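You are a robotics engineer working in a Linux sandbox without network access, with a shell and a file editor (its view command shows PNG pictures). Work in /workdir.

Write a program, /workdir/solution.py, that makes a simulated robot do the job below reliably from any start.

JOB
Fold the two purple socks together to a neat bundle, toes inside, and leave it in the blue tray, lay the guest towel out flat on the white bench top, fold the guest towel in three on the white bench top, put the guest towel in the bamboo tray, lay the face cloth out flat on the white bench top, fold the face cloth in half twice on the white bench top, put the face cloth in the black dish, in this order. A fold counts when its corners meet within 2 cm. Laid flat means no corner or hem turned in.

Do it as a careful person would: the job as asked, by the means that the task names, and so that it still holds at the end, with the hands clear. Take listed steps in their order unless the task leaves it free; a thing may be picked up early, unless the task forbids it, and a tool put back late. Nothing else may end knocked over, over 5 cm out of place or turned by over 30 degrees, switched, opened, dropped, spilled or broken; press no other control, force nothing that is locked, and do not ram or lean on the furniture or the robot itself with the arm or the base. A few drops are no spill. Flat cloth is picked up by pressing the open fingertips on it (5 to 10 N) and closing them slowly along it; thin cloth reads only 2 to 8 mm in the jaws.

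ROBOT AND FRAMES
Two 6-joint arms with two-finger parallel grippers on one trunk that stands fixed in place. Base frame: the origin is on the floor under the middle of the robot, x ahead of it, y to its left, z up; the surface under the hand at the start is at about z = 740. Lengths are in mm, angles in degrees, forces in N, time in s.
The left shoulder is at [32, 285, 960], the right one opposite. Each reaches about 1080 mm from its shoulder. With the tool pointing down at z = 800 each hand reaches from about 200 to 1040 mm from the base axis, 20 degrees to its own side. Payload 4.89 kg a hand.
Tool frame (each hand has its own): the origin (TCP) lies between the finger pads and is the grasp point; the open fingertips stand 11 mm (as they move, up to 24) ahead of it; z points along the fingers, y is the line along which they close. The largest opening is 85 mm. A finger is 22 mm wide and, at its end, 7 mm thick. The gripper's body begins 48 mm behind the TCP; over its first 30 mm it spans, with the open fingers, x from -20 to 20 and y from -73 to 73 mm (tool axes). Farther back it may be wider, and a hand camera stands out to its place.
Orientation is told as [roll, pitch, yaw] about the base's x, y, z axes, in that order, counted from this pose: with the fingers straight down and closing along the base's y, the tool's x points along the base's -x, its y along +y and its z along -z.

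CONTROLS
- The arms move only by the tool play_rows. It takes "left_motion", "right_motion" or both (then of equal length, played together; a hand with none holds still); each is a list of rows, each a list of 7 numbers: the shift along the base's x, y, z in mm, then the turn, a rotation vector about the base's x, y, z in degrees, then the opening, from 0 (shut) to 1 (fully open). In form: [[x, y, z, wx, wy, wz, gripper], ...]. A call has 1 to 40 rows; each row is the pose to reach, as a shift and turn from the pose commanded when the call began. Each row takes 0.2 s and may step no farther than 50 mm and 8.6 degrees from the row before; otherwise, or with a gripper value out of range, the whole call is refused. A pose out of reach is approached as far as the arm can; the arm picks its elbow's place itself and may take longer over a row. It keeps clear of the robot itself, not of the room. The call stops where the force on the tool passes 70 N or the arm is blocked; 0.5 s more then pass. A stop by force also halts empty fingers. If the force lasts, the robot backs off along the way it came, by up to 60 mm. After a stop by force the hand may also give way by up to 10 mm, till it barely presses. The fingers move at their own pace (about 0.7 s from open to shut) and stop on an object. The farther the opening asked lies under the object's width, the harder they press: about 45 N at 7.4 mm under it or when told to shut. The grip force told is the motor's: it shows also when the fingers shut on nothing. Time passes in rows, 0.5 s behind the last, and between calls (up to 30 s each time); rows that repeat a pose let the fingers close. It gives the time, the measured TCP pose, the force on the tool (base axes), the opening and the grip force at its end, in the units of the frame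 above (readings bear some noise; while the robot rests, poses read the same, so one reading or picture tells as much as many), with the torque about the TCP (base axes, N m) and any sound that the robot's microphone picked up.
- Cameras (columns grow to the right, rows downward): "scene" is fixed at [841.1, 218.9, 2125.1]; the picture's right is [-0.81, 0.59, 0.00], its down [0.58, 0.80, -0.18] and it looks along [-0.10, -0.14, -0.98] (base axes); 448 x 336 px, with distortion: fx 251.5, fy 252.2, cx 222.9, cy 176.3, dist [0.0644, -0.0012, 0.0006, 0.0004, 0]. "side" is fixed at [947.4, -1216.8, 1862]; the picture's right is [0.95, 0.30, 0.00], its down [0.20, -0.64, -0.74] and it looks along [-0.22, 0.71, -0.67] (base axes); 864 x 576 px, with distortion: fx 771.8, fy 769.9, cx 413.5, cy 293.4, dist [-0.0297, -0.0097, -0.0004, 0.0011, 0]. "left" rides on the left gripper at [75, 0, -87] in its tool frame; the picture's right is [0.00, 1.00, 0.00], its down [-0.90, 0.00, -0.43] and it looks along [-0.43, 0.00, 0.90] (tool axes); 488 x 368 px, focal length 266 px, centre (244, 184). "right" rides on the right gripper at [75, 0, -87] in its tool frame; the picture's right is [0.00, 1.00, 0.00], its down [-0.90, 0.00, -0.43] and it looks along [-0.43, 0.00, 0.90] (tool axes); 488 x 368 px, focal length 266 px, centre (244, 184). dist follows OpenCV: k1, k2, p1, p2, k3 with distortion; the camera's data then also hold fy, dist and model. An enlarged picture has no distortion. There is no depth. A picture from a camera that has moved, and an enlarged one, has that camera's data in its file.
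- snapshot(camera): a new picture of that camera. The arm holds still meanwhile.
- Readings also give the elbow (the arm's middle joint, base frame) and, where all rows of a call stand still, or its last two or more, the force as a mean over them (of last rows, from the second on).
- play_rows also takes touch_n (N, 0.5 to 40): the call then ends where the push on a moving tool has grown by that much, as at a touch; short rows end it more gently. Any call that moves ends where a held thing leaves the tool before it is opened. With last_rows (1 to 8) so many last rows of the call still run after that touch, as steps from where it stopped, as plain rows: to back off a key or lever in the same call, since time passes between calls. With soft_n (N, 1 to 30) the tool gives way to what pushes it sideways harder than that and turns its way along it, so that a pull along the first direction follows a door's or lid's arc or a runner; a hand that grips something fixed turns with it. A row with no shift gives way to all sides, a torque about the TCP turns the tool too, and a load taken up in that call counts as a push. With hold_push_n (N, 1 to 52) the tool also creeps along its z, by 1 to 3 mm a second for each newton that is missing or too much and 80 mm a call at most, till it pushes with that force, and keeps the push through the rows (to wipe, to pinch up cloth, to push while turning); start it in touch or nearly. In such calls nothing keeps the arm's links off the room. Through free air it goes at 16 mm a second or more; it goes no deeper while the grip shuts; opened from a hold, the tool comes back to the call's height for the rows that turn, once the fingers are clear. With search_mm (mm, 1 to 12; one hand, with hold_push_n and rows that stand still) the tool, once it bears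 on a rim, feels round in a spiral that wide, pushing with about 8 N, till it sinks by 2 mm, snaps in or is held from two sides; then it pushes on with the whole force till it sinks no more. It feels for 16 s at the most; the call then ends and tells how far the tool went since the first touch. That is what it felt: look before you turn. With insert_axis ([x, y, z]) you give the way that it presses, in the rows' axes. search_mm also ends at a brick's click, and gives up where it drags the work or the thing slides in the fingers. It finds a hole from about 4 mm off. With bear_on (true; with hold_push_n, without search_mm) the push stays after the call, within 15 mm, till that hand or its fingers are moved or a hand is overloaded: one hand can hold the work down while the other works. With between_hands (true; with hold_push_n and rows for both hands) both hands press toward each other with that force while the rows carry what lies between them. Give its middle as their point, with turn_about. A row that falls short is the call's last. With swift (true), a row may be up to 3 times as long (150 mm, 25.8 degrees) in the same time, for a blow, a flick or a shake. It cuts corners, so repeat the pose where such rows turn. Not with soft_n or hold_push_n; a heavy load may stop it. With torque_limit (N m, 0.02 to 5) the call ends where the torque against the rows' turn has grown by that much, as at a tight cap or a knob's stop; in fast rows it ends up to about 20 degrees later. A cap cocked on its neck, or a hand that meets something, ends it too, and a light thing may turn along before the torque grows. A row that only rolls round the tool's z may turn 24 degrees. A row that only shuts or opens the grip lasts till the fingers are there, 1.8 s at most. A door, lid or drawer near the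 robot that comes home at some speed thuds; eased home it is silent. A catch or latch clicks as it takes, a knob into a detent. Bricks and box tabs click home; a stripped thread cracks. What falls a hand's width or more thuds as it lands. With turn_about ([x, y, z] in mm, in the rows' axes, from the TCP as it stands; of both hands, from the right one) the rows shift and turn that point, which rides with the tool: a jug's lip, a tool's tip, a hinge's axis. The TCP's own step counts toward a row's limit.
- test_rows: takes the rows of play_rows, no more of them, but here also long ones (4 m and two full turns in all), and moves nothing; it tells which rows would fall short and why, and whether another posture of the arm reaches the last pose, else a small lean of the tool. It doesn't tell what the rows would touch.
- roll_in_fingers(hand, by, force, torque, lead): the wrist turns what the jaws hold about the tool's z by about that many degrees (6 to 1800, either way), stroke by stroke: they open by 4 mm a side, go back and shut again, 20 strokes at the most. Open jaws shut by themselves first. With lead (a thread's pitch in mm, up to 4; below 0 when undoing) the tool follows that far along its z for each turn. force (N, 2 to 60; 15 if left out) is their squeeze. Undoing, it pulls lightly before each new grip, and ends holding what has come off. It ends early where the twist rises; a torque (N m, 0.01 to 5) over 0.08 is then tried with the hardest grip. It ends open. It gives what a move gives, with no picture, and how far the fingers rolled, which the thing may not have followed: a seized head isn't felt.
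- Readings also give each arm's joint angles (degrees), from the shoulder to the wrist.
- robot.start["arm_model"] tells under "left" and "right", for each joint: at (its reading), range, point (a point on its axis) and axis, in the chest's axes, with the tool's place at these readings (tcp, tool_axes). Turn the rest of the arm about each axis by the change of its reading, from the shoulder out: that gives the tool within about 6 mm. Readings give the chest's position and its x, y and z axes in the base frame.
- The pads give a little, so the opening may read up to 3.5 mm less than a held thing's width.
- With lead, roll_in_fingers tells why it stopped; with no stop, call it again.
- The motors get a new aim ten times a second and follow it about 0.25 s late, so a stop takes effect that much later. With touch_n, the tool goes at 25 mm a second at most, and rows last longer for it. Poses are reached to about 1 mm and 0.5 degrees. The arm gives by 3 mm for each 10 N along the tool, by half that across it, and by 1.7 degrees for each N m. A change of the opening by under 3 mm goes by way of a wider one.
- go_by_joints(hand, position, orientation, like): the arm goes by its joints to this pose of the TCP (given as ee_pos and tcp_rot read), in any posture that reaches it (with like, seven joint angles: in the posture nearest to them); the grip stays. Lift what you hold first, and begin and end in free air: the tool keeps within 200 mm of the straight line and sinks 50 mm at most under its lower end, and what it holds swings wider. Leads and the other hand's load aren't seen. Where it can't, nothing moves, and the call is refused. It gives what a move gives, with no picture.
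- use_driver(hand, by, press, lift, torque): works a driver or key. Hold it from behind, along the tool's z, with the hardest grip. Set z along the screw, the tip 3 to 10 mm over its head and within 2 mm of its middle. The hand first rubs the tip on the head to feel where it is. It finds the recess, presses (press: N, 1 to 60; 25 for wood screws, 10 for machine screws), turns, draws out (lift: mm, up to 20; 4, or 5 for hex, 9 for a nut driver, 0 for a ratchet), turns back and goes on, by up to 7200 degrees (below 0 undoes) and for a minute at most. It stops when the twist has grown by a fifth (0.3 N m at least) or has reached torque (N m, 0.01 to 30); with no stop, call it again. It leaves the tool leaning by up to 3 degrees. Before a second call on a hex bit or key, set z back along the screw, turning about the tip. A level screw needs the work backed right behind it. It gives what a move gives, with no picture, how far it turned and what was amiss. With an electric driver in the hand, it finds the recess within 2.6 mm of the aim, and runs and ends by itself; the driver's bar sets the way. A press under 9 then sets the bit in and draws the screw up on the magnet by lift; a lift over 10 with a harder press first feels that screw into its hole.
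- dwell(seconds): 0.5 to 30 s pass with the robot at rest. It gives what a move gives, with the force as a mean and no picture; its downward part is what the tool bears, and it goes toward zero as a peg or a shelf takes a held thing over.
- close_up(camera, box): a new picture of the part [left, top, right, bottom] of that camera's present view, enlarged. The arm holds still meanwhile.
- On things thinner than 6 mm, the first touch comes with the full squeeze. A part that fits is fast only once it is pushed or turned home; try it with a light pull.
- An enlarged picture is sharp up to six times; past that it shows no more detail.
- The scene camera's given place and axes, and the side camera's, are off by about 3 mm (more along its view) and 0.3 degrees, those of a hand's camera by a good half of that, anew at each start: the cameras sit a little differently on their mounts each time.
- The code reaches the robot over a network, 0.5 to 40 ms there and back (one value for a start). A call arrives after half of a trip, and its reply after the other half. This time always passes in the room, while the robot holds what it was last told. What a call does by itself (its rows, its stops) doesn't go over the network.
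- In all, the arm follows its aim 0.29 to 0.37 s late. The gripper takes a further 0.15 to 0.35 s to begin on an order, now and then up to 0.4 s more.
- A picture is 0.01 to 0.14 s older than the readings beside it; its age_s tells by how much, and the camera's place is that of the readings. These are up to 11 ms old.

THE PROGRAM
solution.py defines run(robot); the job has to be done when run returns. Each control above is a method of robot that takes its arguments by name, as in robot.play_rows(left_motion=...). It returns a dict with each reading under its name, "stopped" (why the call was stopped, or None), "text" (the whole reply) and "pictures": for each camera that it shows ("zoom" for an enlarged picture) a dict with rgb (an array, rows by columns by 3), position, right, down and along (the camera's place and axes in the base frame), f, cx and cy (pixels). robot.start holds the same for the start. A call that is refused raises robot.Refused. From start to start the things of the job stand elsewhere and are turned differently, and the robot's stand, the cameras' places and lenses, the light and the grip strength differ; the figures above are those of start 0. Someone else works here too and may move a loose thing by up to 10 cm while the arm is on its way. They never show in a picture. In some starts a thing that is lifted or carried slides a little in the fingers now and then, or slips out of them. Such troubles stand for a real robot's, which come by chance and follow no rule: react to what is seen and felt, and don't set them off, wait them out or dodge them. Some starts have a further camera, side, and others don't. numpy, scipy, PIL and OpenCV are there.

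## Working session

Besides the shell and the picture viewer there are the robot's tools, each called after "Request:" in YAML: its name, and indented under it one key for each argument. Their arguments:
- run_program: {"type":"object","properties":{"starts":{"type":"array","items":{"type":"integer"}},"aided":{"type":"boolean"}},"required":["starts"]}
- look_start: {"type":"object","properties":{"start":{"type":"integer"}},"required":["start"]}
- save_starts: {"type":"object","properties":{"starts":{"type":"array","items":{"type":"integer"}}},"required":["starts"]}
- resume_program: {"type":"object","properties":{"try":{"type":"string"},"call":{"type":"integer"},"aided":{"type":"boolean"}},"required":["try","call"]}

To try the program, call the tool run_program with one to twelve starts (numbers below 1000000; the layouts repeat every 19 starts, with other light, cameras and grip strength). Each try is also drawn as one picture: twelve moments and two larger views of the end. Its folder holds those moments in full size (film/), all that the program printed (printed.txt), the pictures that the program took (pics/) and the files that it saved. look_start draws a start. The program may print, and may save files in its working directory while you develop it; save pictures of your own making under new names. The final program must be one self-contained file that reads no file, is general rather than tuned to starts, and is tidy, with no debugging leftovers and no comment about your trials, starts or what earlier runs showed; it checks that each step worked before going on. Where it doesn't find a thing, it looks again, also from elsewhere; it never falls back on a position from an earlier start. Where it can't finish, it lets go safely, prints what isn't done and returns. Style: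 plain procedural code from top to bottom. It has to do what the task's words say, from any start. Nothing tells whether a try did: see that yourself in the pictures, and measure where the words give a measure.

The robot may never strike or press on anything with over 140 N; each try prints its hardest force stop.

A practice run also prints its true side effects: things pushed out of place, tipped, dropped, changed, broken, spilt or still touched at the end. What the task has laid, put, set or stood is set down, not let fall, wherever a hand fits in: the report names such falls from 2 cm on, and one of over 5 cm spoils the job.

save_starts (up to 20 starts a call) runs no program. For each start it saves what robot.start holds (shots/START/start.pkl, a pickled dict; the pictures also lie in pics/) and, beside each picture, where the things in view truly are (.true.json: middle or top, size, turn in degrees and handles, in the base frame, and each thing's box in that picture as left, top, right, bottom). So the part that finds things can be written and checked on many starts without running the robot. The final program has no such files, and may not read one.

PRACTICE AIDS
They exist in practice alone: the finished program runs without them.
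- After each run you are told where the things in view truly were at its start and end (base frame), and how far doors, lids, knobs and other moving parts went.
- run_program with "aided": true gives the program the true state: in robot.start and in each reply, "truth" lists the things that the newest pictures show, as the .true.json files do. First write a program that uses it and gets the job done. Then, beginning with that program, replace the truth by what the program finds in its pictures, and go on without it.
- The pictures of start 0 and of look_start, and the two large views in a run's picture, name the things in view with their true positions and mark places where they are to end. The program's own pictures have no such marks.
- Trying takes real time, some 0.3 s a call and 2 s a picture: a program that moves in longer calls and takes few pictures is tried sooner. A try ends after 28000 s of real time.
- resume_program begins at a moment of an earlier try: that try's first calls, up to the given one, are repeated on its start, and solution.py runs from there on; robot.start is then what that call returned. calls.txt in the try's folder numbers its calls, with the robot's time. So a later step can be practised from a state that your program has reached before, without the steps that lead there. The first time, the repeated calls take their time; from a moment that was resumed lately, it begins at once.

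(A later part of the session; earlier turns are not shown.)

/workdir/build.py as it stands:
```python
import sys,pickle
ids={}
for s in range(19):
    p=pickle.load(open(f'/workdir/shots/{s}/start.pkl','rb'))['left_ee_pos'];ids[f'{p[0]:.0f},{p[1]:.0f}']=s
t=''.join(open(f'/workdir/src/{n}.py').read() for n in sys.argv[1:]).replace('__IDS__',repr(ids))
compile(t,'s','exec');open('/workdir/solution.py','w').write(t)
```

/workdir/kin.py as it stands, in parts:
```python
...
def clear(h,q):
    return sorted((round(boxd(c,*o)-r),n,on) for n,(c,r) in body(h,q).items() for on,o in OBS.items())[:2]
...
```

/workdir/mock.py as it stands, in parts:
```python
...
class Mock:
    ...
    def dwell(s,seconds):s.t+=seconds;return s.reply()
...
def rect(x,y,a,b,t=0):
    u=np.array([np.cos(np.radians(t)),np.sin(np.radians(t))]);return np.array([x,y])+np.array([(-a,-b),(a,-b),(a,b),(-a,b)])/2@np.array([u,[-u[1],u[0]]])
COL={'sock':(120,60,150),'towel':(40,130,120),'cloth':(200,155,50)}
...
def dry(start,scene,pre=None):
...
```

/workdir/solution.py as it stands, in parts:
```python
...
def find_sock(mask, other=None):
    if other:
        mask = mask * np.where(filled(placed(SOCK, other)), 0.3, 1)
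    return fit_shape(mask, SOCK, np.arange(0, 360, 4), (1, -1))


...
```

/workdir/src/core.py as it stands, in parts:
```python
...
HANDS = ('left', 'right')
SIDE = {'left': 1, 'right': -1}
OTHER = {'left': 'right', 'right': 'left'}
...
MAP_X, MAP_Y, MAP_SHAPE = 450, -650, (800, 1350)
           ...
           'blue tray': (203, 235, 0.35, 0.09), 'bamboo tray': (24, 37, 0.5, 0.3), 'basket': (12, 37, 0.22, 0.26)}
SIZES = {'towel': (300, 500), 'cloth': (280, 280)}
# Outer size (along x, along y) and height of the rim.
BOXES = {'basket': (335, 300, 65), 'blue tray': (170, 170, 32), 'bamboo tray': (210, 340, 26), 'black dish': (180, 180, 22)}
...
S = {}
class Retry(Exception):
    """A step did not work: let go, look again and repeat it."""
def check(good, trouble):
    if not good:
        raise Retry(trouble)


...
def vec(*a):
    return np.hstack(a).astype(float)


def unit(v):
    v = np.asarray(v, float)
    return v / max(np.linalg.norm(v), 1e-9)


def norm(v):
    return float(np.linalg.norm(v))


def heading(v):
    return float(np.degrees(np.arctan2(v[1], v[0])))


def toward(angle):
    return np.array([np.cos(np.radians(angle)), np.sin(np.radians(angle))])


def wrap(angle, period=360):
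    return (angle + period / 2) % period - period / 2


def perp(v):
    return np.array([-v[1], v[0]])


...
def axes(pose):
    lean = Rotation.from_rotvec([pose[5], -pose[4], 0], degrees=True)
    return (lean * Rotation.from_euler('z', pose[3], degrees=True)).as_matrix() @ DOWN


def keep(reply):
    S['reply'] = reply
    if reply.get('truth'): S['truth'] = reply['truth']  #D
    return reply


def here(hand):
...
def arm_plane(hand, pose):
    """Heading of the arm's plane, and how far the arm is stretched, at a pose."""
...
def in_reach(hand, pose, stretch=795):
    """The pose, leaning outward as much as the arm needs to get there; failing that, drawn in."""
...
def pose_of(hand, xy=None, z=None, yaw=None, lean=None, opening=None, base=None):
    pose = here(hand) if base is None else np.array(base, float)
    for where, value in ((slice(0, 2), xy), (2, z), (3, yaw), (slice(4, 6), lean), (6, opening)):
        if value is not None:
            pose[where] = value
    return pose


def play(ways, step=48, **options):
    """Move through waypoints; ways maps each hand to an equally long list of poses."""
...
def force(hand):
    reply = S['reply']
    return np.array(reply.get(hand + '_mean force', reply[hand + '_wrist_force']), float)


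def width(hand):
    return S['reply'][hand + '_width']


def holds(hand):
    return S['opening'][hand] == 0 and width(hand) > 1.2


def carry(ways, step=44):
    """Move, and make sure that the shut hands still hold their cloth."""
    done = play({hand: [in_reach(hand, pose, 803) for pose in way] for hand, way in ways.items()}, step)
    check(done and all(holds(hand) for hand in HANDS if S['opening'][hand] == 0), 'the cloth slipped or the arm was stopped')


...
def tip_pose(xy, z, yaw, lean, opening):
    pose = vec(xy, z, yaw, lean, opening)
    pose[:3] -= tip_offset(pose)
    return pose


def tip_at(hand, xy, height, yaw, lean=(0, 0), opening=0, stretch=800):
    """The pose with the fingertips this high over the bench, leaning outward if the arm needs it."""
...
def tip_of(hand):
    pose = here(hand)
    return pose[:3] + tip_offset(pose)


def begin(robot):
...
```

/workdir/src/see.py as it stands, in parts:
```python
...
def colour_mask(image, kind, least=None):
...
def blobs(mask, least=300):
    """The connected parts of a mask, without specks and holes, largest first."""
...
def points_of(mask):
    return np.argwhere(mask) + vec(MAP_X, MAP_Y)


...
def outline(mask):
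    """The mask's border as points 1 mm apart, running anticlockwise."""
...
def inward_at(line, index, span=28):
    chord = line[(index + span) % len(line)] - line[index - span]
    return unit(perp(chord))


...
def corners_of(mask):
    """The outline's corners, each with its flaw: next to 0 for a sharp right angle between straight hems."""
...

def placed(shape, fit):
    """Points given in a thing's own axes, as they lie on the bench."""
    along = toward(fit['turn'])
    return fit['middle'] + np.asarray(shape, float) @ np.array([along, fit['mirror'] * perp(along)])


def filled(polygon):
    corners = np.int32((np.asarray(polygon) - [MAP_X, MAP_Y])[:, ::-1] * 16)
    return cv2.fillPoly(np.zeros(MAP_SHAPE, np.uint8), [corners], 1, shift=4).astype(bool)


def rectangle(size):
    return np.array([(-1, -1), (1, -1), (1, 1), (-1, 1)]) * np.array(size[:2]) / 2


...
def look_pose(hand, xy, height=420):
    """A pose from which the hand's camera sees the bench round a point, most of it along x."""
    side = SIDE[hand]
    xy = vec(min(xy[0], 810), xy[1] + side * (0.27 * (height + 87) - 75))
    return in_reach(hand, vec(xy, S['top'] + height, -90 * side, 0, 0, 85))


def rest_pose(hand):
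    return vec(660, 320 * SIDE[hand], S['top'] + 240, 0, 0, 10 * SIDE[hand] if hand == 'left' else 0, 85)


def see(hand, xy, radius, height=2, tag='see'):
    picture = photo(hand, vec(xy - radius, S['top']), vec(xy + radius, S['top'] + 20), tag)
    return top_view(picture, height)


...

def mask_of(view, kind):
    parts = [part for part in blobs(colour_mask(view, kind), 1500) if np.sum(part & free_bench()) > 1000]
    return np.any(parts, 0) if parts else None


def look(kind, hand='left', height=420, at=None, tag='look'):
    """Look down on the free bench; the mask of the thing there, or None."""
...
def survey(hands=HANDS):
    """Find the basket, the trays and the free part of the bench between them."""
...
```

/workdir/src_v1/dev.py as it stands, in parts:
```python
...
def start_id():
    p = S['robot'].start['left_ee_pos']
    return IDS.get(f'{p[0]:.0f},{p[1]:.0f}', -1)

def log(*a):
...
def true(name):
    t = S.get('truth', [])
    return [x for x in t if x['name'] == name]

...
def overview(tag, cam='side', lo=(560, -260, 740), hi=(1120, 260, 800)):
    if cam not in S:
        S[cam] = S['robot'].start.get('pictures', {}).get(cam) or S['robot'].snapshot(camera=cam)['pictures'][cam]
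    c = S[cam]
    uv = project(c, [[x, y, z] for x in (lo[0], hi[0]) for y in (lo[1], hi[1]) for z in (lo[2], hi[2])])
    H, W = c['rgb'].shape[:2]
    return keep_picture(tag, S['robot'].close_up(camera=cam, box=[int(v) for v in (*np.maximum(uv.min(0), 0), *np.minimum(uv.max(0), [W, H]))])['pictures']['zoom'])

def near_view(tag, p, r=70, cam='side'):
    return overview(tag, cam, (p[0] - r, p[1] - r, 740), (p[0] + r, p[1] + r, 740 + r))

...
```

```bash
cd /workdir; rm -rf src_v2; cp -r src src_v2
python - <<'E'
import re
p='src/core.py';t=open(p).read()
t=t.replace("SIZES = {'towel': (300, 500), 'cloth': (280, 280)}","SIZES = {'towel': (300, 500), 'cloth': (270, 270)}")
open(p,'w').write(t)
p='src/see.py';t=open(p).read()
t=t.replace('''def placed(shape, fit):''','''def in_order(points):
    """Four corners as [[near left, near right], [far left, far right]]."""
    points = sorted(points, key=lambda p: -p[1])
    return np.array([sorted(side, key=lambda p: p[0]) for side in (points[:2], points[2:])]).swapaxes(0, 1)


def box_of(mask):
    """The corners of the smallest rectangle round a mask."""
    return in_order(cv2.boxPoints(cv2.minAreaRect(np.float32(outline(mask)))).astype(float))


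def size_of(box):
    """A box's size along x and along y."""
    return vec(norm(np.mean(box[1] - box[0], 0)), norm(np.mean(box[:, 0] - box[:, 1], 0)))


def placed(shape, fit):''')
open(p,'w').write(t)
E
cat > src/grip.py <<'E'
# ---------------------------------------------------------------- gripping cloth

def raised(pose, by):
    return pose + vec(0, 0, by, 0, 0, 0, 0)


def nearest_yaw(inward, near):
    """The yaw next to a given one at which the jaws close along a direction."""
    return near + wrap(heading(inward) + 90 - near, 180)


def edge_grip(edge, inward, near, layers=1, opening=None):
    """A pinch at an edge or corner: the inner finger holds the cloth down, the outer one dips and scoops it up."""
    opening = opening or S['opening mm']
    return {'at': edge + inward * (opening / 2 - 2), 'inward': inward, 'yaw': nearest_yaw(inward, near), 'opening': opening,
            'bite': opening - 4, 'height': 3 * layers, 'tilt': 180 / opening * layers ** 0.5}


def grip_pose(hand, grip, height):
    """The pose for a pinch; where the arm has to lean, it keeps both fingertips level if it can."""
    outward = unit(grip['at'] - S['shoulder'][hand][:2])
    across = perp(grip['inward'])
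    way = across * np.sign(across @ outward) if abs(across @ outward) > 0.4 else outward
    for angle in range(60):
        lean = way * angle + grip['inward'] * grip.get('tilt', 0)
        pose = tip_pose(grip['at'], S['top'] + height, grip['yaw'], lean, grip['opening'])
        if arm_plane(hand, raised(pose, -5))[1] < 808:
            break
    return pose


def touch(hand, depth, push=3):
    """Lower the hand till it bears on something."""
    return not play({hand: [raised(here(hand), -depth)]}, step=6, touch_n=push)


def pinch(grips, press=2.3, push=3):
    """Press the open fingertips on the cloth and close them slowly along it."""
    poses = {hand: grip_pose(hand, grip, grip['height'] + 7) for hand, grip in grips.items()}
    ways = {hand: [rest_pose(hand)] * 2 for hand in HANDS if S['opening'][hand] > 0}
    ways.update({hand: [in_reach(hand, raised(pose, 90), 803), pose] for hand, pose in poses.items()})
    check(play(ways), 'the arm was stopped')
    ways = {}
    for hand, grip in grips.items():
        check(touch(hand, grip['height'] + 15, push), 'the fingers felt nothing')
        now, tip = here(hand), tip_of(hand)
        grip['felt'] = tip[2] + 0.3 * force(hand)[2] - S['top']
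        log('touch', hand, tip, force(hand)[2], 'felt', grip['felt'], 'lean', now[4:6])  #D
        z = tip[2] - press + 0.3 * (force(hand)[2] - 2)
        scoop = bool(grip.get('tilt'))
        ways[hand] = []
        for k, part in enumerate((0, 0.25, 0.5, 0.75, 1, 1, 1)):
            shift = grip['opening'] * min(part, 0.88) / 2 * scoop
            ways[hand].append(tip_pose(tip[:2] + grip['inward'] * shift, z + 0.01 * k + shift * abs(axes(now)[2, 1]),
                                       now[3], now[4:6], grip['opening'] * (1 - part)))
    play(ways)
    if any(S['reply'][hand + '_grasp_force'] < 18 for hand in grips):
        keep(S['robot'].dwell(seconds=0.6))
    for h in grips: log('PINCH', h, 'f', force(h)[2], 'w', width(h), S['reply'][h + '_grasp_force'])  #D
    check(all(holds(hand) for hand in grips), 'the fingers shut on nothing')


def let_go(outward, opening=28, rise=1):
    """Open the hands and draw them off over the ends that they held, which lays those out."""
    ways = {}
    for hand, way in outward.items():
        now, tip = here(hand), tip_of(hand)
        opened = tip_pose(tip[:2], tip[2] + max(0, 0.3 * force(hand)[2]) + 1, now[3], now[4:6], opening)
        away = in_reach(hand, opened + vec(way, rise, 0, 0, 0, 0), 808)
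        ways[hand] = [opened, raised(opened, 0.1), raised(opened, 0.2), away, in_reach(hand, raised(away, 70), 803)]
    play(ways, step=[48, 48, 48, 16, 40])


def put_down():
    """Lower whatever the hands still hold onto the free bench, let go, and lift them clear."""
    for hand in HANDS:
        if holds(hand):
            tip = tip_of(hand)
            xy = np.clip(tip[:2], [S['front'] + 130, S['gap'][0] + 130], [860, S['gap'][1] - 130])
            yaw = here(hand)[3]
            play({hand: [tip_at(hand, xy, max(tip[2] - S['top'], 90), yaw), tip_at(hand, xy, 40, yaw)]}, step=40)
            let_go({hand: np.zeros(2)}, 60)
        pose = pose_of(hand, opening=85)
        pose[2] = max(pose[2], S['top'] + 180)
        play({hand: [in_reach(hand, pose), rest_pose(hand)]})


def fold(grips, targets, under, pull=0):
    """Pinch edges and lay them over; targets maps each hand to where its edge ends and the way it then points."""
    pinch(grips)
    ways = {}
    for hand, grip in grips.items():
        edge, outward = targets[hand]
        start, end = tip_of(hand)[:2], edge - outward * grip['bite']
        turn = wrap(heading(outward) - heading(grip['inward']))
        ways[hand] = [tip_at(hand, start, grip['felt'] + 6, grip['yaw'])]
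        if pull:
            start = start - grip['inward'] * pull
            ways[hand].append(tip_at(hand, start, grip['felt'] + 12, grip['yaw']))
        rise = 0.4 * norm(end - start) + under
        ways[hand] += [tip_at(hand, start + (end - start) * part, rise * high + low, grip['yaw'] + turn * part, -outward * S['back'] * part)
                       for part, high, low in ((0.08, 0.35, 10), (0.3, 0.85, 8), (0.5, 1, 8), (0.75, 0.8, 10), (0.93, 0.35, under + 8),
                                               (1, 0, under + 5))]
    carry(ways, 26)
    log('laid', [tip_of(h) for h in grips], [force(h) for h in grips])  #D
    let_go({hand: targets[hand][1] * 38 for hand in grips})


E
cat > src/flat.py <<'E'
# ---------------------------------------------------------------- laying a cloth out flat

def take_from_basket(kind):
    hand, basket = 'right', S['basket']
    play({hand: [look_pose(hand, basket['middle'], 380)], 'left': [rest_pose('left')]})
    view = see(hand, basket['middle'], 190, 25, 'basket')
    inside = filled(placed(rectangle(BOXES['basket']), basket))
    parts = blobs(colour_mask(view, kind) & inside, 2000)
    check(parts, 'cannot find the ' + kind)
    others = np.any([colour_mask(view, other, 0.45) for other in SIZES if other != kind], 0)
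    depth, free, wall = (cv2.distanceTransform(mask.astype(np.uint8), cv2.DIST_L2, 5) for mask in (parts[0], ~others, inside))
    score = np.minimum(depth, 22) - 0.3 * np.maximum(0, depth - 26) - 0.5 * np.maximum(0, 55 - free) - 0.5 * np.maximum(0, 75 - wall)
    spread = cv2.GaussianBlur(parts[0].astype(np.float32), (0, 0), 40)
    xy = np.array(np.unravel_index(np.argmax(np.where(parts[0], score - 12 * spread, -99)), MAP_SHAPE)) + vec(MAP_X, MAP_Y)
    inward = perp(unit(points_of(parts[0]).mean(0) - xy))
    grip = {'at': xy, 'inward': inward, 'yaw': nearest_yaw(inward, 20), 'opening': S['grab'][0], 'height': 60}
    play({hand: [grip_pose(hand, grip, 150)]})
    pinch({hand: grip}, *S['grab'][1:])
    return hand


def draw_out(hand, kind, short):
    """Lift the cloth till it hangs free, then draw its lower part along the bench; the corners there, and how far the cloth hangs."""
    side, front, y, other = SIDE[hand], S['front'], S['middle'][1], OTHER[hand]
    high = norm(SIZES[kind]) * (0.8 if short else 0.985)
    low = max(high - 370, 80)
    tip, lean = tip_of(hand), vec(10, -side * 25)
    start, end = vec(front + 80, y - side * 140), vec(front + 320, y + side * 205)
    carry({hand: [tip_at(hand, np.minimum(tip[:2], [840, 900]), 0.75 * high, here(hand)[3]),
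                  tip_at(hand, start, high, 0, lean), tip_at(hand, start, high + 1, 0, lean)], other: [rest_pose(other)] * 3})
    overview('hang', 'side', lo=(560, -260, 740), hi=(800, 260, 760 + high))  #D
    carry({hand: [tip_at(hand, start + (end - start) * 0.12, high, 0, lean), tip_at(hand, start + (end - start) * 0.9, low + 15, 0, lean),
                  tip_at(hand, end, low, 0, lean)],
           other: [rest_pose(other), rest_pose(other), look_pose(other, vec(front + 190, y - side * 30), 330)]}, [20, 34, 48])
    mask = mask_of(see(other, vec(front + 190, y - side * 10), 200, 3, 'tip'), kind)
    check(mask is not None, 'the cloth is not on the bench')
    return mask, np.linalg.norm(points_of(mask) - end, axis=1), low


def corner_grip(hand, corner, near=None):
    return edge_grip(corner['at'], corner['inward'], -60 * SIDE[hand] if near is None else near)


def hand_over(hand):
    """The other hand has taken the cloth: this one lets go."""
    shift = vec(-30, -60 * SIDE[hand])
    poses = {h: tip_at(h, tip_of(h)[:2] + shift, 100, here(h)[3], here(h)[4:6]) for h in HANDS}
    carry({h: [poses[h]] for h in HANDS})
    let_go({hand: np.zeros(2)}, 70)
    return OTHER[hand]


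def take_far_corners(hand, kind, short):
    """Pass the cloth from hand to hand by its lowest corner, till they hold two opposite ones; the hand that held first, and the span."""
    for _ in range(4):
        mask, _, height = draw_out(hand, kind, short)
        held, other = tip_of(hand)[:2], OTHER[hand]
        corners = [c for c in corners_of(mask) if on_free_bench(c['at'], 8)]
        check(corners, 'no corner shows')
        for corner in corners:
            corner['length'] = norm(corner['at'] - held) + height - 20
        length = max(c['length'] for c in corners)
        long = length > S['enough'][kind]
        tip = max((c for c in corners if c['length'] > length - 110), key=lambda c: c['length'] - (8 if long else 25) * c['flaw'])
        log('length', length, tip)  #D
        check(norm(tip['at'] - held) > 95, 'the cloth hangs in a bunch')
        if long and kind == 'cloth':
            line = outline(mask)
            index = min(((tip['index'] + k) % len(line) for k in (-75, 75)), key=lambda i: line[i][0] - SIDE[other] * line[i][1])
            tip = {'at': line[index], 'inward': inward_at(line, index, 20), 'length': length - 50}
        pinch({other: corner_grip(other, tip)})
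        if long:
            return hand, tip['length'] - 90
        hand, short = hand_over(hand), False
    raise Retry('no corner came to hand')


def stretch(most):
    """Pull the hands apart till the cloth between them is taut; the distance between the grips."""
    ways = {hand: [here(hand) + vec(0, SIDE[hand] * most / 2, 0, 0, 0, 0, 0)] for hand in HANDS}
    taut = not play(ways, step=4, touch_n=2)
    span = norm(tip_of('left') - tip_of('right'))
    log('stretch', taut, span, force('left'), force('right'), width('left'), width('right'))  #D
    check(all(holds(hand) for hand in HANDS), 'the cloth slipped')
    return span


def hold_apart(x, span, height, yaw, back=0, stretch=800):
    """Poses of both hands, either side of the middle of the free bench."""
    return {hand: tip_at(hand, vec(x, S['middle'][1] + SIDE[hand] * span / 2), height, yaw * SIDE[hand], (-back, -15 * SIDE[hand]), 0, stretch)
            for hand in HANDS}


def carry_apart(poses, step=40):
    carry({hand: [pose[hand] for pose in poses] for hand in HANDS}, step)


def spread(kind, span):
    """The hands hold opposite corners: let the other two hang, and trail them on the bench."""
    front, drop = S['front'], 0.8 * SIZES[kind][0]
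    carry({hand: [tip_at(hand, tip_of(hand)[:2], max(tip_of(hand)[2] - S['top'], 150), here(hand)[3], here(hand)[4:6]),
                  hold_apart(front + 60, span, drop + 60, 0)[hand]] for hand in HANDS})
    span = stretch(norm(SIZES[kind]) - span) - 14
    S['diagonal'] = span + 14 + 60  #D
    overview('span', 'side', hi=(900, 260, 1100))  #D
    low = 95 if span > np.ptp(S['gap']) - 60 else 50
    carry_apart([hold_apart(front + x, span, height, 0) for x, height in ((60, drop + 30), (190, drop - 70), (310, low))], 32)


def take_neighbour(keeper, kind):
    """One hand keeps its corner of the spread cloth, the other takes the next corner along the short hem."""
    hand = OTHER[keeper]
    held = tip_of(keeper)
    spot = vec(held[0] - 20, S['middle'][1] + SIDE[hand] * 130)
    carry({hand: [tip_at(hand, spot, 90, 0), tip_at(hand, spot, 25, 0)]})
    let_go({hand: np.zeros(2)}, 50)
    guess = vec(held[0] - 150, held[1] + SIDE[hand] * 170)
    play({hand: [look_pose(hand, guess + [0, SIDE[hand] * 30], 300)]})
    mask = mask_of(see(hand, guess, 190, 3, 'apex'), kind)
    check(mask is not None, 'the cloth is not on the bench')
    corners = [c for c in corners_of(mask) if 110 < norm(c['at'] - held[:2]) < SIZES[kind][0] + 5 and c['at'][0] < held[0] - 50]
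    log('apex', held, corners)  #D
    check(corners, 'the next corner does not show')
    corner = min(corners, key=lambda c: c['at'][0] + 8 * c['flaw'])
    pinch({hand: corner_grip(hand, corner, -90 * SIDE[hand])})


def lay_down(kind):
    """The hands hold the ends of a short hem: let the cloth hang, then draw it onto the bench."""
    wide, long = SIZES[kind]
    front, bite = S['front'], 0.7 * (S['opening mm'] - 2)
    span = min(norm(tip_of('left') - tip_of('right')), 200)
    yaw = 140 if kind == 'towel' else -45
    carry({hand: [tip_at(hand, tip_of(hand)[:2] - [15, 0], 130, here(hand)[3], (0, -15 * SIDE[hand])),
                  hold_apart(front + 90, span, long + 15, yaw)[hand]] for hand in HANDS})
    span = stretch(wide - span) - 6
    if kind == 'towel': long = S['long'] = S.get('long') or float(np.clip(np.sqrt(max(1, S.get('diagonal', 560) ** 2 - min(span + 6 + 2 * bite, 300) ** 2)), 400, 505)); log('LONG', long)  #D
    length = long - bite
    end = (front + 18 if kind == 'towel' else max(S['black dish']['middle'][0] - 70, front + 25)) + length
    overview('hold', 'side', lo=(480, -260, 740), hi=(900, 260, 1300))  #D
    way = [(front - 35, length + 40, 0), (front - 35, length - 50, 0), (front + 60, length - 100, 0), (end - 110, 55, 10), (end - 25, 18, 20), (end, 6, 20)]
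    carry_apart([hold_apart(x, span, height, yaw, back, 803) for x, height, back in way], [36, 30, 30, 36, 26, 14])
    log('laid', tip_of('left'), tip_of('right'), here('left'), force('left'), force('right'))  #D
    let_go({hand: unit([1, SIDE[hand]]) * 38 for hand in HANDS})


def flat_corners(mask, kind):
    """The four corners of a cloth that lies flat, or None."""
    corners = sorted(corners_of(mask), key=lambda c: c['flaw'])[:4]
    if len(corners) < 4 or corners[3]['flaw'] > 2.5:
        return None
    points = np.array([c['at'] for c in sorted(corners, key=lambda c: c['index'])])
    log('quad', points, np.linalg.norm(points - np.roll(points, 1, 0), axis=1), mask.sum(), filled(points).sum(), corners[3]['flaw'])  #D
    whole = mask.sum() > {'towel': 95000, 'cloth': 66000}[kind] and np.sum(filled(points) ^ mask) < 0.04 * mask.sum()
    return in_order(points) if whole else None


def short_hem(mask, kind):
    """The two corners of a short hem that lies clear and straight, the left one first; or None."""
    line = outline(mask)
    corners = [c for c in corners_of(mask) if c['flaw'] < 2.2 and c['at'][0] < 930 and on_free_bench(c['at'], 2)]
    hems = []
    for a in corners:
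        for b in corners:
            length, run = norm(a['at'] - b['at']), (b['index'] - a['index']) % len(line)
            if 245 < length < {'towel': 320, 'cloth': 285}[kind] and run < 1.06 * length:
                hems.append(sorted((a, b), key=lambda c: -c['at'][1]))
    hems = [hem for hem in hems if hem[0]['at'][1] - hem[1]['at'][1] > 130]
    return min(hems, key=lambda hem: hem[0]['flaw'] + hem[1]['flaw'] + (hem[1]['at'][1] - hem[0]['at'][1]) / 60, default=None)


def take_hem(hem, kind):
    """Pinch both corners of a hem so that they will not be twisted when it is held taut."""
    grips = {}
    for hand, corner, other in zip(HANDS, hem, hem[::-1]):
        near = -90 * SIDE[hand] + wrap(heading(other['at'] - corner['at']) + 90 * SIDE[hand])
        grips[hand] = corner_grip(hand, corner, near + (180 * SIDE[hand] if kind == 'towel' else 0))
    pinch(grips)


def take_corner(mask):
    """Pinch the clearest corner."""
    corners = [c for c in corners_of(mask) if on_free_bench(c['at'], 8) and c['at'][0] < 930]
    check(corners, 'no corner shows')
    corner = min(corners, key=lambda c: c['flaw'] + 3 * sum(norm(c['at'] - tried) < 25 for tried in S['tried']))
    S['tried'].append(corner['at'])
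    log('corner', corner)  #D
    hand = 'left' if corner['at'][1] > S['middle'][1] else 'right'
    pinch({hand: corner_grip(hand, corner)})
    return hand


def lay_flat(kind):
    mask, S['tried'] = None, []
    for attempt in range(S['rounds']):
        try:
            hem = mask is not None and short_hem(mask, kind)
            if hem:
                log('HEM', hem)  #D
                take_hem(hem, kind)
            else:
                hand = take_from_basket(kind) if mask is None else take_corner(mask)
                hand, span = take_far_corners(hand, kind, mask is None)
                spread(kind, span)
                take_neighbour(hand, kind)
            lay_down(kind)
        except Retry as trouble:
            log('RETRY', trouble)  #D
            put_down()
        mask = look(kind)
        corners = None if mask is None else flat_corners(mask, kind)
        if corners is not None:
            log('FLAT', attempt)  #D
            return corners
        if S['reply']['time_s'] > S['limit']: break  #D
    raise Retry('it does not lie flat')


E
cat > src/folds.py <<'E'
# ---------------------------------------------------------------- folding and stowing

def fold_hem(ends, marks, under, pull=0):
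    """Both hands take a hem next to its ends, the left one first, and lay these on the marks."""
    along, onto = unit(ends[1] - ends[0]), unit(marks[1] - marks[0])
    sign = np.sign(perp(along) @ np.mean(marks - ends, 0))
    half = norm(ends[1] - ends[0]) / 2 - 20
    grips = {hand: edge_grip(ends.mean(0) - SIDE[hand] * half * along, sign * perp(along), -90 * SIDE[hand]) for hand in HANDS}
    targets = {hand: (marks.mean(0) - SIDE[hand] * (half - 1) * onto - sign * perp(along) * pull, sign * perp(onto)) for hand in HANDS}
    fold(grips, targets, under, pull)


def stack_box(kind, tag):
    mask = look(kind, height=360, tag=tag)
    check(mask is not None, 'cannot find the ' + kind)
    box = box_of(mask)
    log('BOX', tag, box, size_of(box), mask.sum() / np.prod(size_of(box)))  #D
    return box


def fold_in_three(corners):
    near, far = corners
    length = size_of(corners)[0]
    third = (length - 4) / 3
    fold_hem(near, near + (far - near) * (2 * third - 8) / length, 3, max(0, far[:, 0].max() - 950))
    near, far = stack_box('towel', 'fold1')
    fold_hem(far, near + unit(np.mean(far - near, 0)) * 3, 8)
    return stack_box('towel', 'fold2')


def fold_in_four(corners):
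    near, far = corners
    fold_hem(far, near, 3)
    box = stack_box('cloth', 'fold1')
    share = S['share']
    left, right = box[0] * (1 - share) + box[1] * share
    inward = unit(right - left)
    fold({'left': edge_grip(left, inward, 0, 2, S['thick'])}, {'left': (right, inward)}, 8)
    return stack_box('cloth', 'fold2')


def stow(kind, box, name):
    """Take a folded stack by one end and trail it into its tray."""
    tray, layers = S[name], 3 if kind == 'towel' else 4
    way = S['way']
    ends = box.mean(0)[::way]
    grip = edge_grip(ends[0], unit(ends[1] - ends[0]), 0, layers, S['thick'])
    pinch({'left': grip})
    length = size_of(box)[1] - grip['bite']
    along = toward(tray['turn'] + 90) * way
    goal = tray['middle'] + along * (length - grip['bite']) / 2
    tip, yaw = tip_of('left')[:2], nearest_yaw(along, 0)
    lean = (0, 24) if kind == 'towel' or way < 0 else (0, 0)
    if S['hang']:
        entry = goal - along * (length + (40 if way > 0 else 12))
        points = [(tip + grip['inward'] * 0.35 * length, 0.75 * length, grip['yaw'], (0, 0)), (tip + grip['inward'] * 0.6 * length, length + 45, grip['yaw'], (0, 0)),
                  (entry - along * 10 * (way > 0), length + 45, yaw, (0, 32) if way < 0 and kind == 'towel' else lean),
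                  (entry, length + 22, yaw, (0, 32) if way < 0 and kind == 'towel' else lean),
                  (goal - along * 0.25 * length, 0.25 * length + 10, yaw, lean)]
    else:
        high = 0.55 * length + 8
        points = [(tip, 25, grip['yaw'], (0, 0)), (goal - along * (length + 150), high, yaw, (0, 0)), (goal - along * 0.5 * length, high, yaw, lean),
                  (goal - along * 0.15 * length, 0.2 * length + 14, yaw, lean)]
    poses = [tip_at('left', *point) for point in points + [(goal, 11, yaw, lean)]]
    carry({'left': poses[:3]}, 30)
    near_view('carry', tip_of('left')[:2], 200 if kind == 'towel' else 120)  #D
    carry({'left': poses[3:]}, 24)
    log('in tray', tip_of('left'), force('left'))  #D
    let_go({'left': along * 10}, 22, 28)
    play({'left': [vec(min(tray['middle'][0], 860), tray['middle'][1] + 30, S['top'] + 300, -90, 8, 16, 85)]})
    mask = blobs(colour_mask(see('left', tray['middle'], vec(BOXES[name][:2]) / 2 + 20, 10, 'tray'), kind), 1500)
    box = box_of(mask[0])
    log('BOX tray', box, size_of(box), mask[0].sum() / np.prod(size_of(box)), true('guest towel' if kind == 'towel' else 'face cloth'))  #D


E
cat > src/e4.py <<'E'
def drop_socks():
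    for _ in range(3):
        mask = look('sock', tag='left')
        if mask is None: return
        first = find_sock(mask)
        socks = [first] + ([find_sock(mask, first)] if mask.sum() > 45000 else [])
        grips = {}
        for hand, sock in zip(HANDS, socks):
            ends = sorted(([-140, -40], [130, -20]), key=lambda e: -SIDE[hand] * placed(e, sock)[1])
            grips[hand] = {'at': placed(ends[0], sock), 'inward': vec(0, 1), 'yaw': 0, 'opening': 45, 'height': 6}
        try:
            pinch(grips, 3, 4)
        except Retry: pass
        play({h: [tip_at(h, tip_of(h)[:2], 200, 0), tip_at(h, vec(420, 170 * SIDE[h]), 60, 0)] for h in grips})
        play({h: [pose_of(h, opening=70)] * 3 for h in grips})

STARTS = [0, 1, 2, 3, 4, 5, 6, 7, 8, 9, 10, 12]
def run(robot):
    begin(robot)
    i = STARTS.index(start_id())
    kind = ['towel', 'cloth'][i % 2]
    j = i // 2
    S['opening mm'] = [36, 36, 30][j % 3]
    S['back'] = 22
    S['grab'] = [(36, 1.5, 2), (50, 2.3, 3)][j % 2]
    S['enough'] = {'towel': 440, 'cloth': 315}
    S['share'] = [0.5, 0.4][j // 3]
    S['thick'] = [36, 46][j % 2]
    S['way'], S['hang'] = ([(1, 1), (-1, 1), (1, 0)] if kind == 'towel' else [(1, 0), (1, 1), (1, 0)])[j % 3]
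    S['rounds'], S['limit'] = 4, 170
    log(kind, {k: S[k] for k in ('opening mm', 'grab', 'share', 'thick', 'way', 'hang')})
    survey()
    drop_socks()
    try:
        corners = lay_flat(kind)
        if kind == 'towel': stow(kind, fold_in_three(corners), 'bamboo tray')
        else: stow(kind, fold_in_four(corners), 'black dish')
    except Retry as e:
        log('END', e); put_down()

E
python - <<'E'
p='/workdir/src/see.py';t=open(p).read()
t=t.replace('''def mask_of(view, kind):''','''def on_free_bench(xy, margin=0):
    """Whether a point is on the bench top, with room for the fingers between it and every rim."""
    rims = (np.float32(placed(rectangle(size), S[name])) for name, size in BOXES.items())
    return xy[0] > S['front'] + margin and all(cv2.pointPolygonTest(rim, tuple(map(float, xy)), True) < -14 - margin for rim in rims)


def mask_of(view, kind):''')
open(p,'w').write(t)
E
cat > d4.py <<'E'
from mock import *
import sys,inspect
def local(fn):
    f=[f for f in inspect.stack() if f.function==fn]
    return f[0].frame.f_locals if f else None
def make():
    n={'sock':0}
    def scene(g,w):
        P=g['placed'];o=[(rect(780,-420,150,100),25,COL['towel']),(rect(880,-350,60,160),25,COL['cloth'])]
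        A={'middle':np.array([670,0.]),'turn':100,'mirror':1};B={'middle':np.array([900,-20.]),'turn':80,'mirror':1}
        if 'drop_socks' in w:
            n['sock']+=1
            return o+([(P(g['SOCK'],A),2,COL['sock']),(P(g['SOCK'],B),2,COL['sock'])] if n['sock']<3 else [])
        t=g['tip_of']
        if 'lay_flat' in w and 'take_from_basket' not in w:
            f=local('lay_flat');kind=f['kind'];a=f['attempt'];W,L=g['SIZES'][kind];c=COL[kind]
            if 'draw_out' in w:
                d=local('draw_out');h=d['hand'];p=t(h)[:2];u=np.array([-.58,-.81*g['SIDE'][h]]);v=np.array([-u[1],u[0]]);d=(180 if d['short'] else np.hypot(W,L)-40-(t(h)[2]-740)+20)
                return o+[(np.array([p,p+u*(d-80)+v*80,p+u*d,p+u*(d-80)-v*80]),3,c)]
            if 'take_neighbour' in w:
                h=[h for h in('left','right') if g['holds'](h)][0];p=t(h)[:2];s=g['SIDE'][h]
                return o+[(np.array([p,p+[-150,-s*140],p+[0,-s*300]]),3,c)]
            x0=600 if kind=='towel' else 640
            if a==0:
                r=rect(x0+L/2,10,L,W);return o+[(np.vstack([r[0],r[1]-[60,0],r[1]+[0,60],r[2:]]),2,c)]
            return o+[(rect(x0+L/2,10,L,W),2,c)]
        if 'stack_box' in w:
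            f=local('stack_box');k=f['kind']
            return o+[({('towel','fold1'):rect(783,10,335,300),('towel','fold2'):rect(700,10,168,300),('cloth','fold1'):rect(708,10,135,270),('cloth','fold2'):rect(708,-57,135,135)}[k,f['tag']],4,COL[k])]
        if 'stow' in w: return o+[(rect(940,435,168,300),8,COL['towel']),(rect(708,313,135,135),8,COL['cloth'])]
        return o
    return scene
for s in map(int,sys.argv[2:]):
    print('start',s);dry(s,make());t=open('/tmp/dry/log.txt').read();print(t[:int(sys.argv[1])]+''.join(l+'\n' for l in t.split('\n') if any(k in l for k in('RETRY','FLAT','END','BOX tray'))))
E
python build.py core see grip socks flat folds dev e4 && time python d4.py 0 0 2 4 1 3
```

```text
start 0
sim s 200 calls 97
147s/18: FLAT 1
200s/23: BOX tray [[[856.0, 585.0], [856.0, 286.0]], [[1023.0, 585.0], [1023.0, 286.0]]] [167.0, 299.0] 1.0 []

start 2
sim s 202 calls 97
147s/17: FLAT 1
202s/23: BOX tray [[[856.0, 585.0], [856.0, 286.0]], [[1023.0, 585.0], [1023.0, 286.0]]] [167.0, 299.0] 1.0 []

start 4
sim s 197 calls 97
147s/20: FLAT 1
197s/25: BOX tray [[[856.0, 585.0], [856.0, 286.0]], [[1023.0, 585.0], [1023.0, 286.0]]] [167.0, 299.0] 1.0 []

start 1
  ! ('fold_in_four>fold>let_go', 'arms w3 grip') 13
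sim s 169 calls 93
123s/17: FLAT 1
169s/22: BOX tray [[[640.0, 381.8], [640.0, 245.0]], [[776.0, 381.8], [776.0, 245.0]]] [136.0, 136.8] 1.0 []

start 3
  ! ('fold_in_four>fold>let_go', 'arms w3 grip') 20
sim s 170 calls 93
123s/17: FLAT 1
170s/23: BOX tray [[[640.0, 381.8], [640.0, 245.0]], [[776.0, 381.8], [776.0, 245.0]]] [136.0, 136.8] 1.0 []

real	1m57.217s
user	1m57.091s
sys	0m2.639s
```

```bash
cd /workdir; sed -i "s/return vec(660, 320 \* SIDE\[hand\], S\['top'\] + 240, 0, 0, 10 \* SIDE\[hand\] if hand == 'left' else 0, 85)/return vec(660, 330, S['top'] + 240, 0, 0, 10, 85) if hand == 'left' else vec(660, -390, S['top'] + 240, 0, 0, 0, 85)/" src/see.py; grep -n -A2 "def rest_pose" src/see.py; python build.py core see grip socks flat folds dev e4
```

```text
203:def rest_pose(hand):
204-    return vec(660, 330, S['top'] + 240, 0, 0, 10, 85) if hand == 'left' else vec(660, -390, S['top'] + 240, 0, 0, 0, 85)
205-
```

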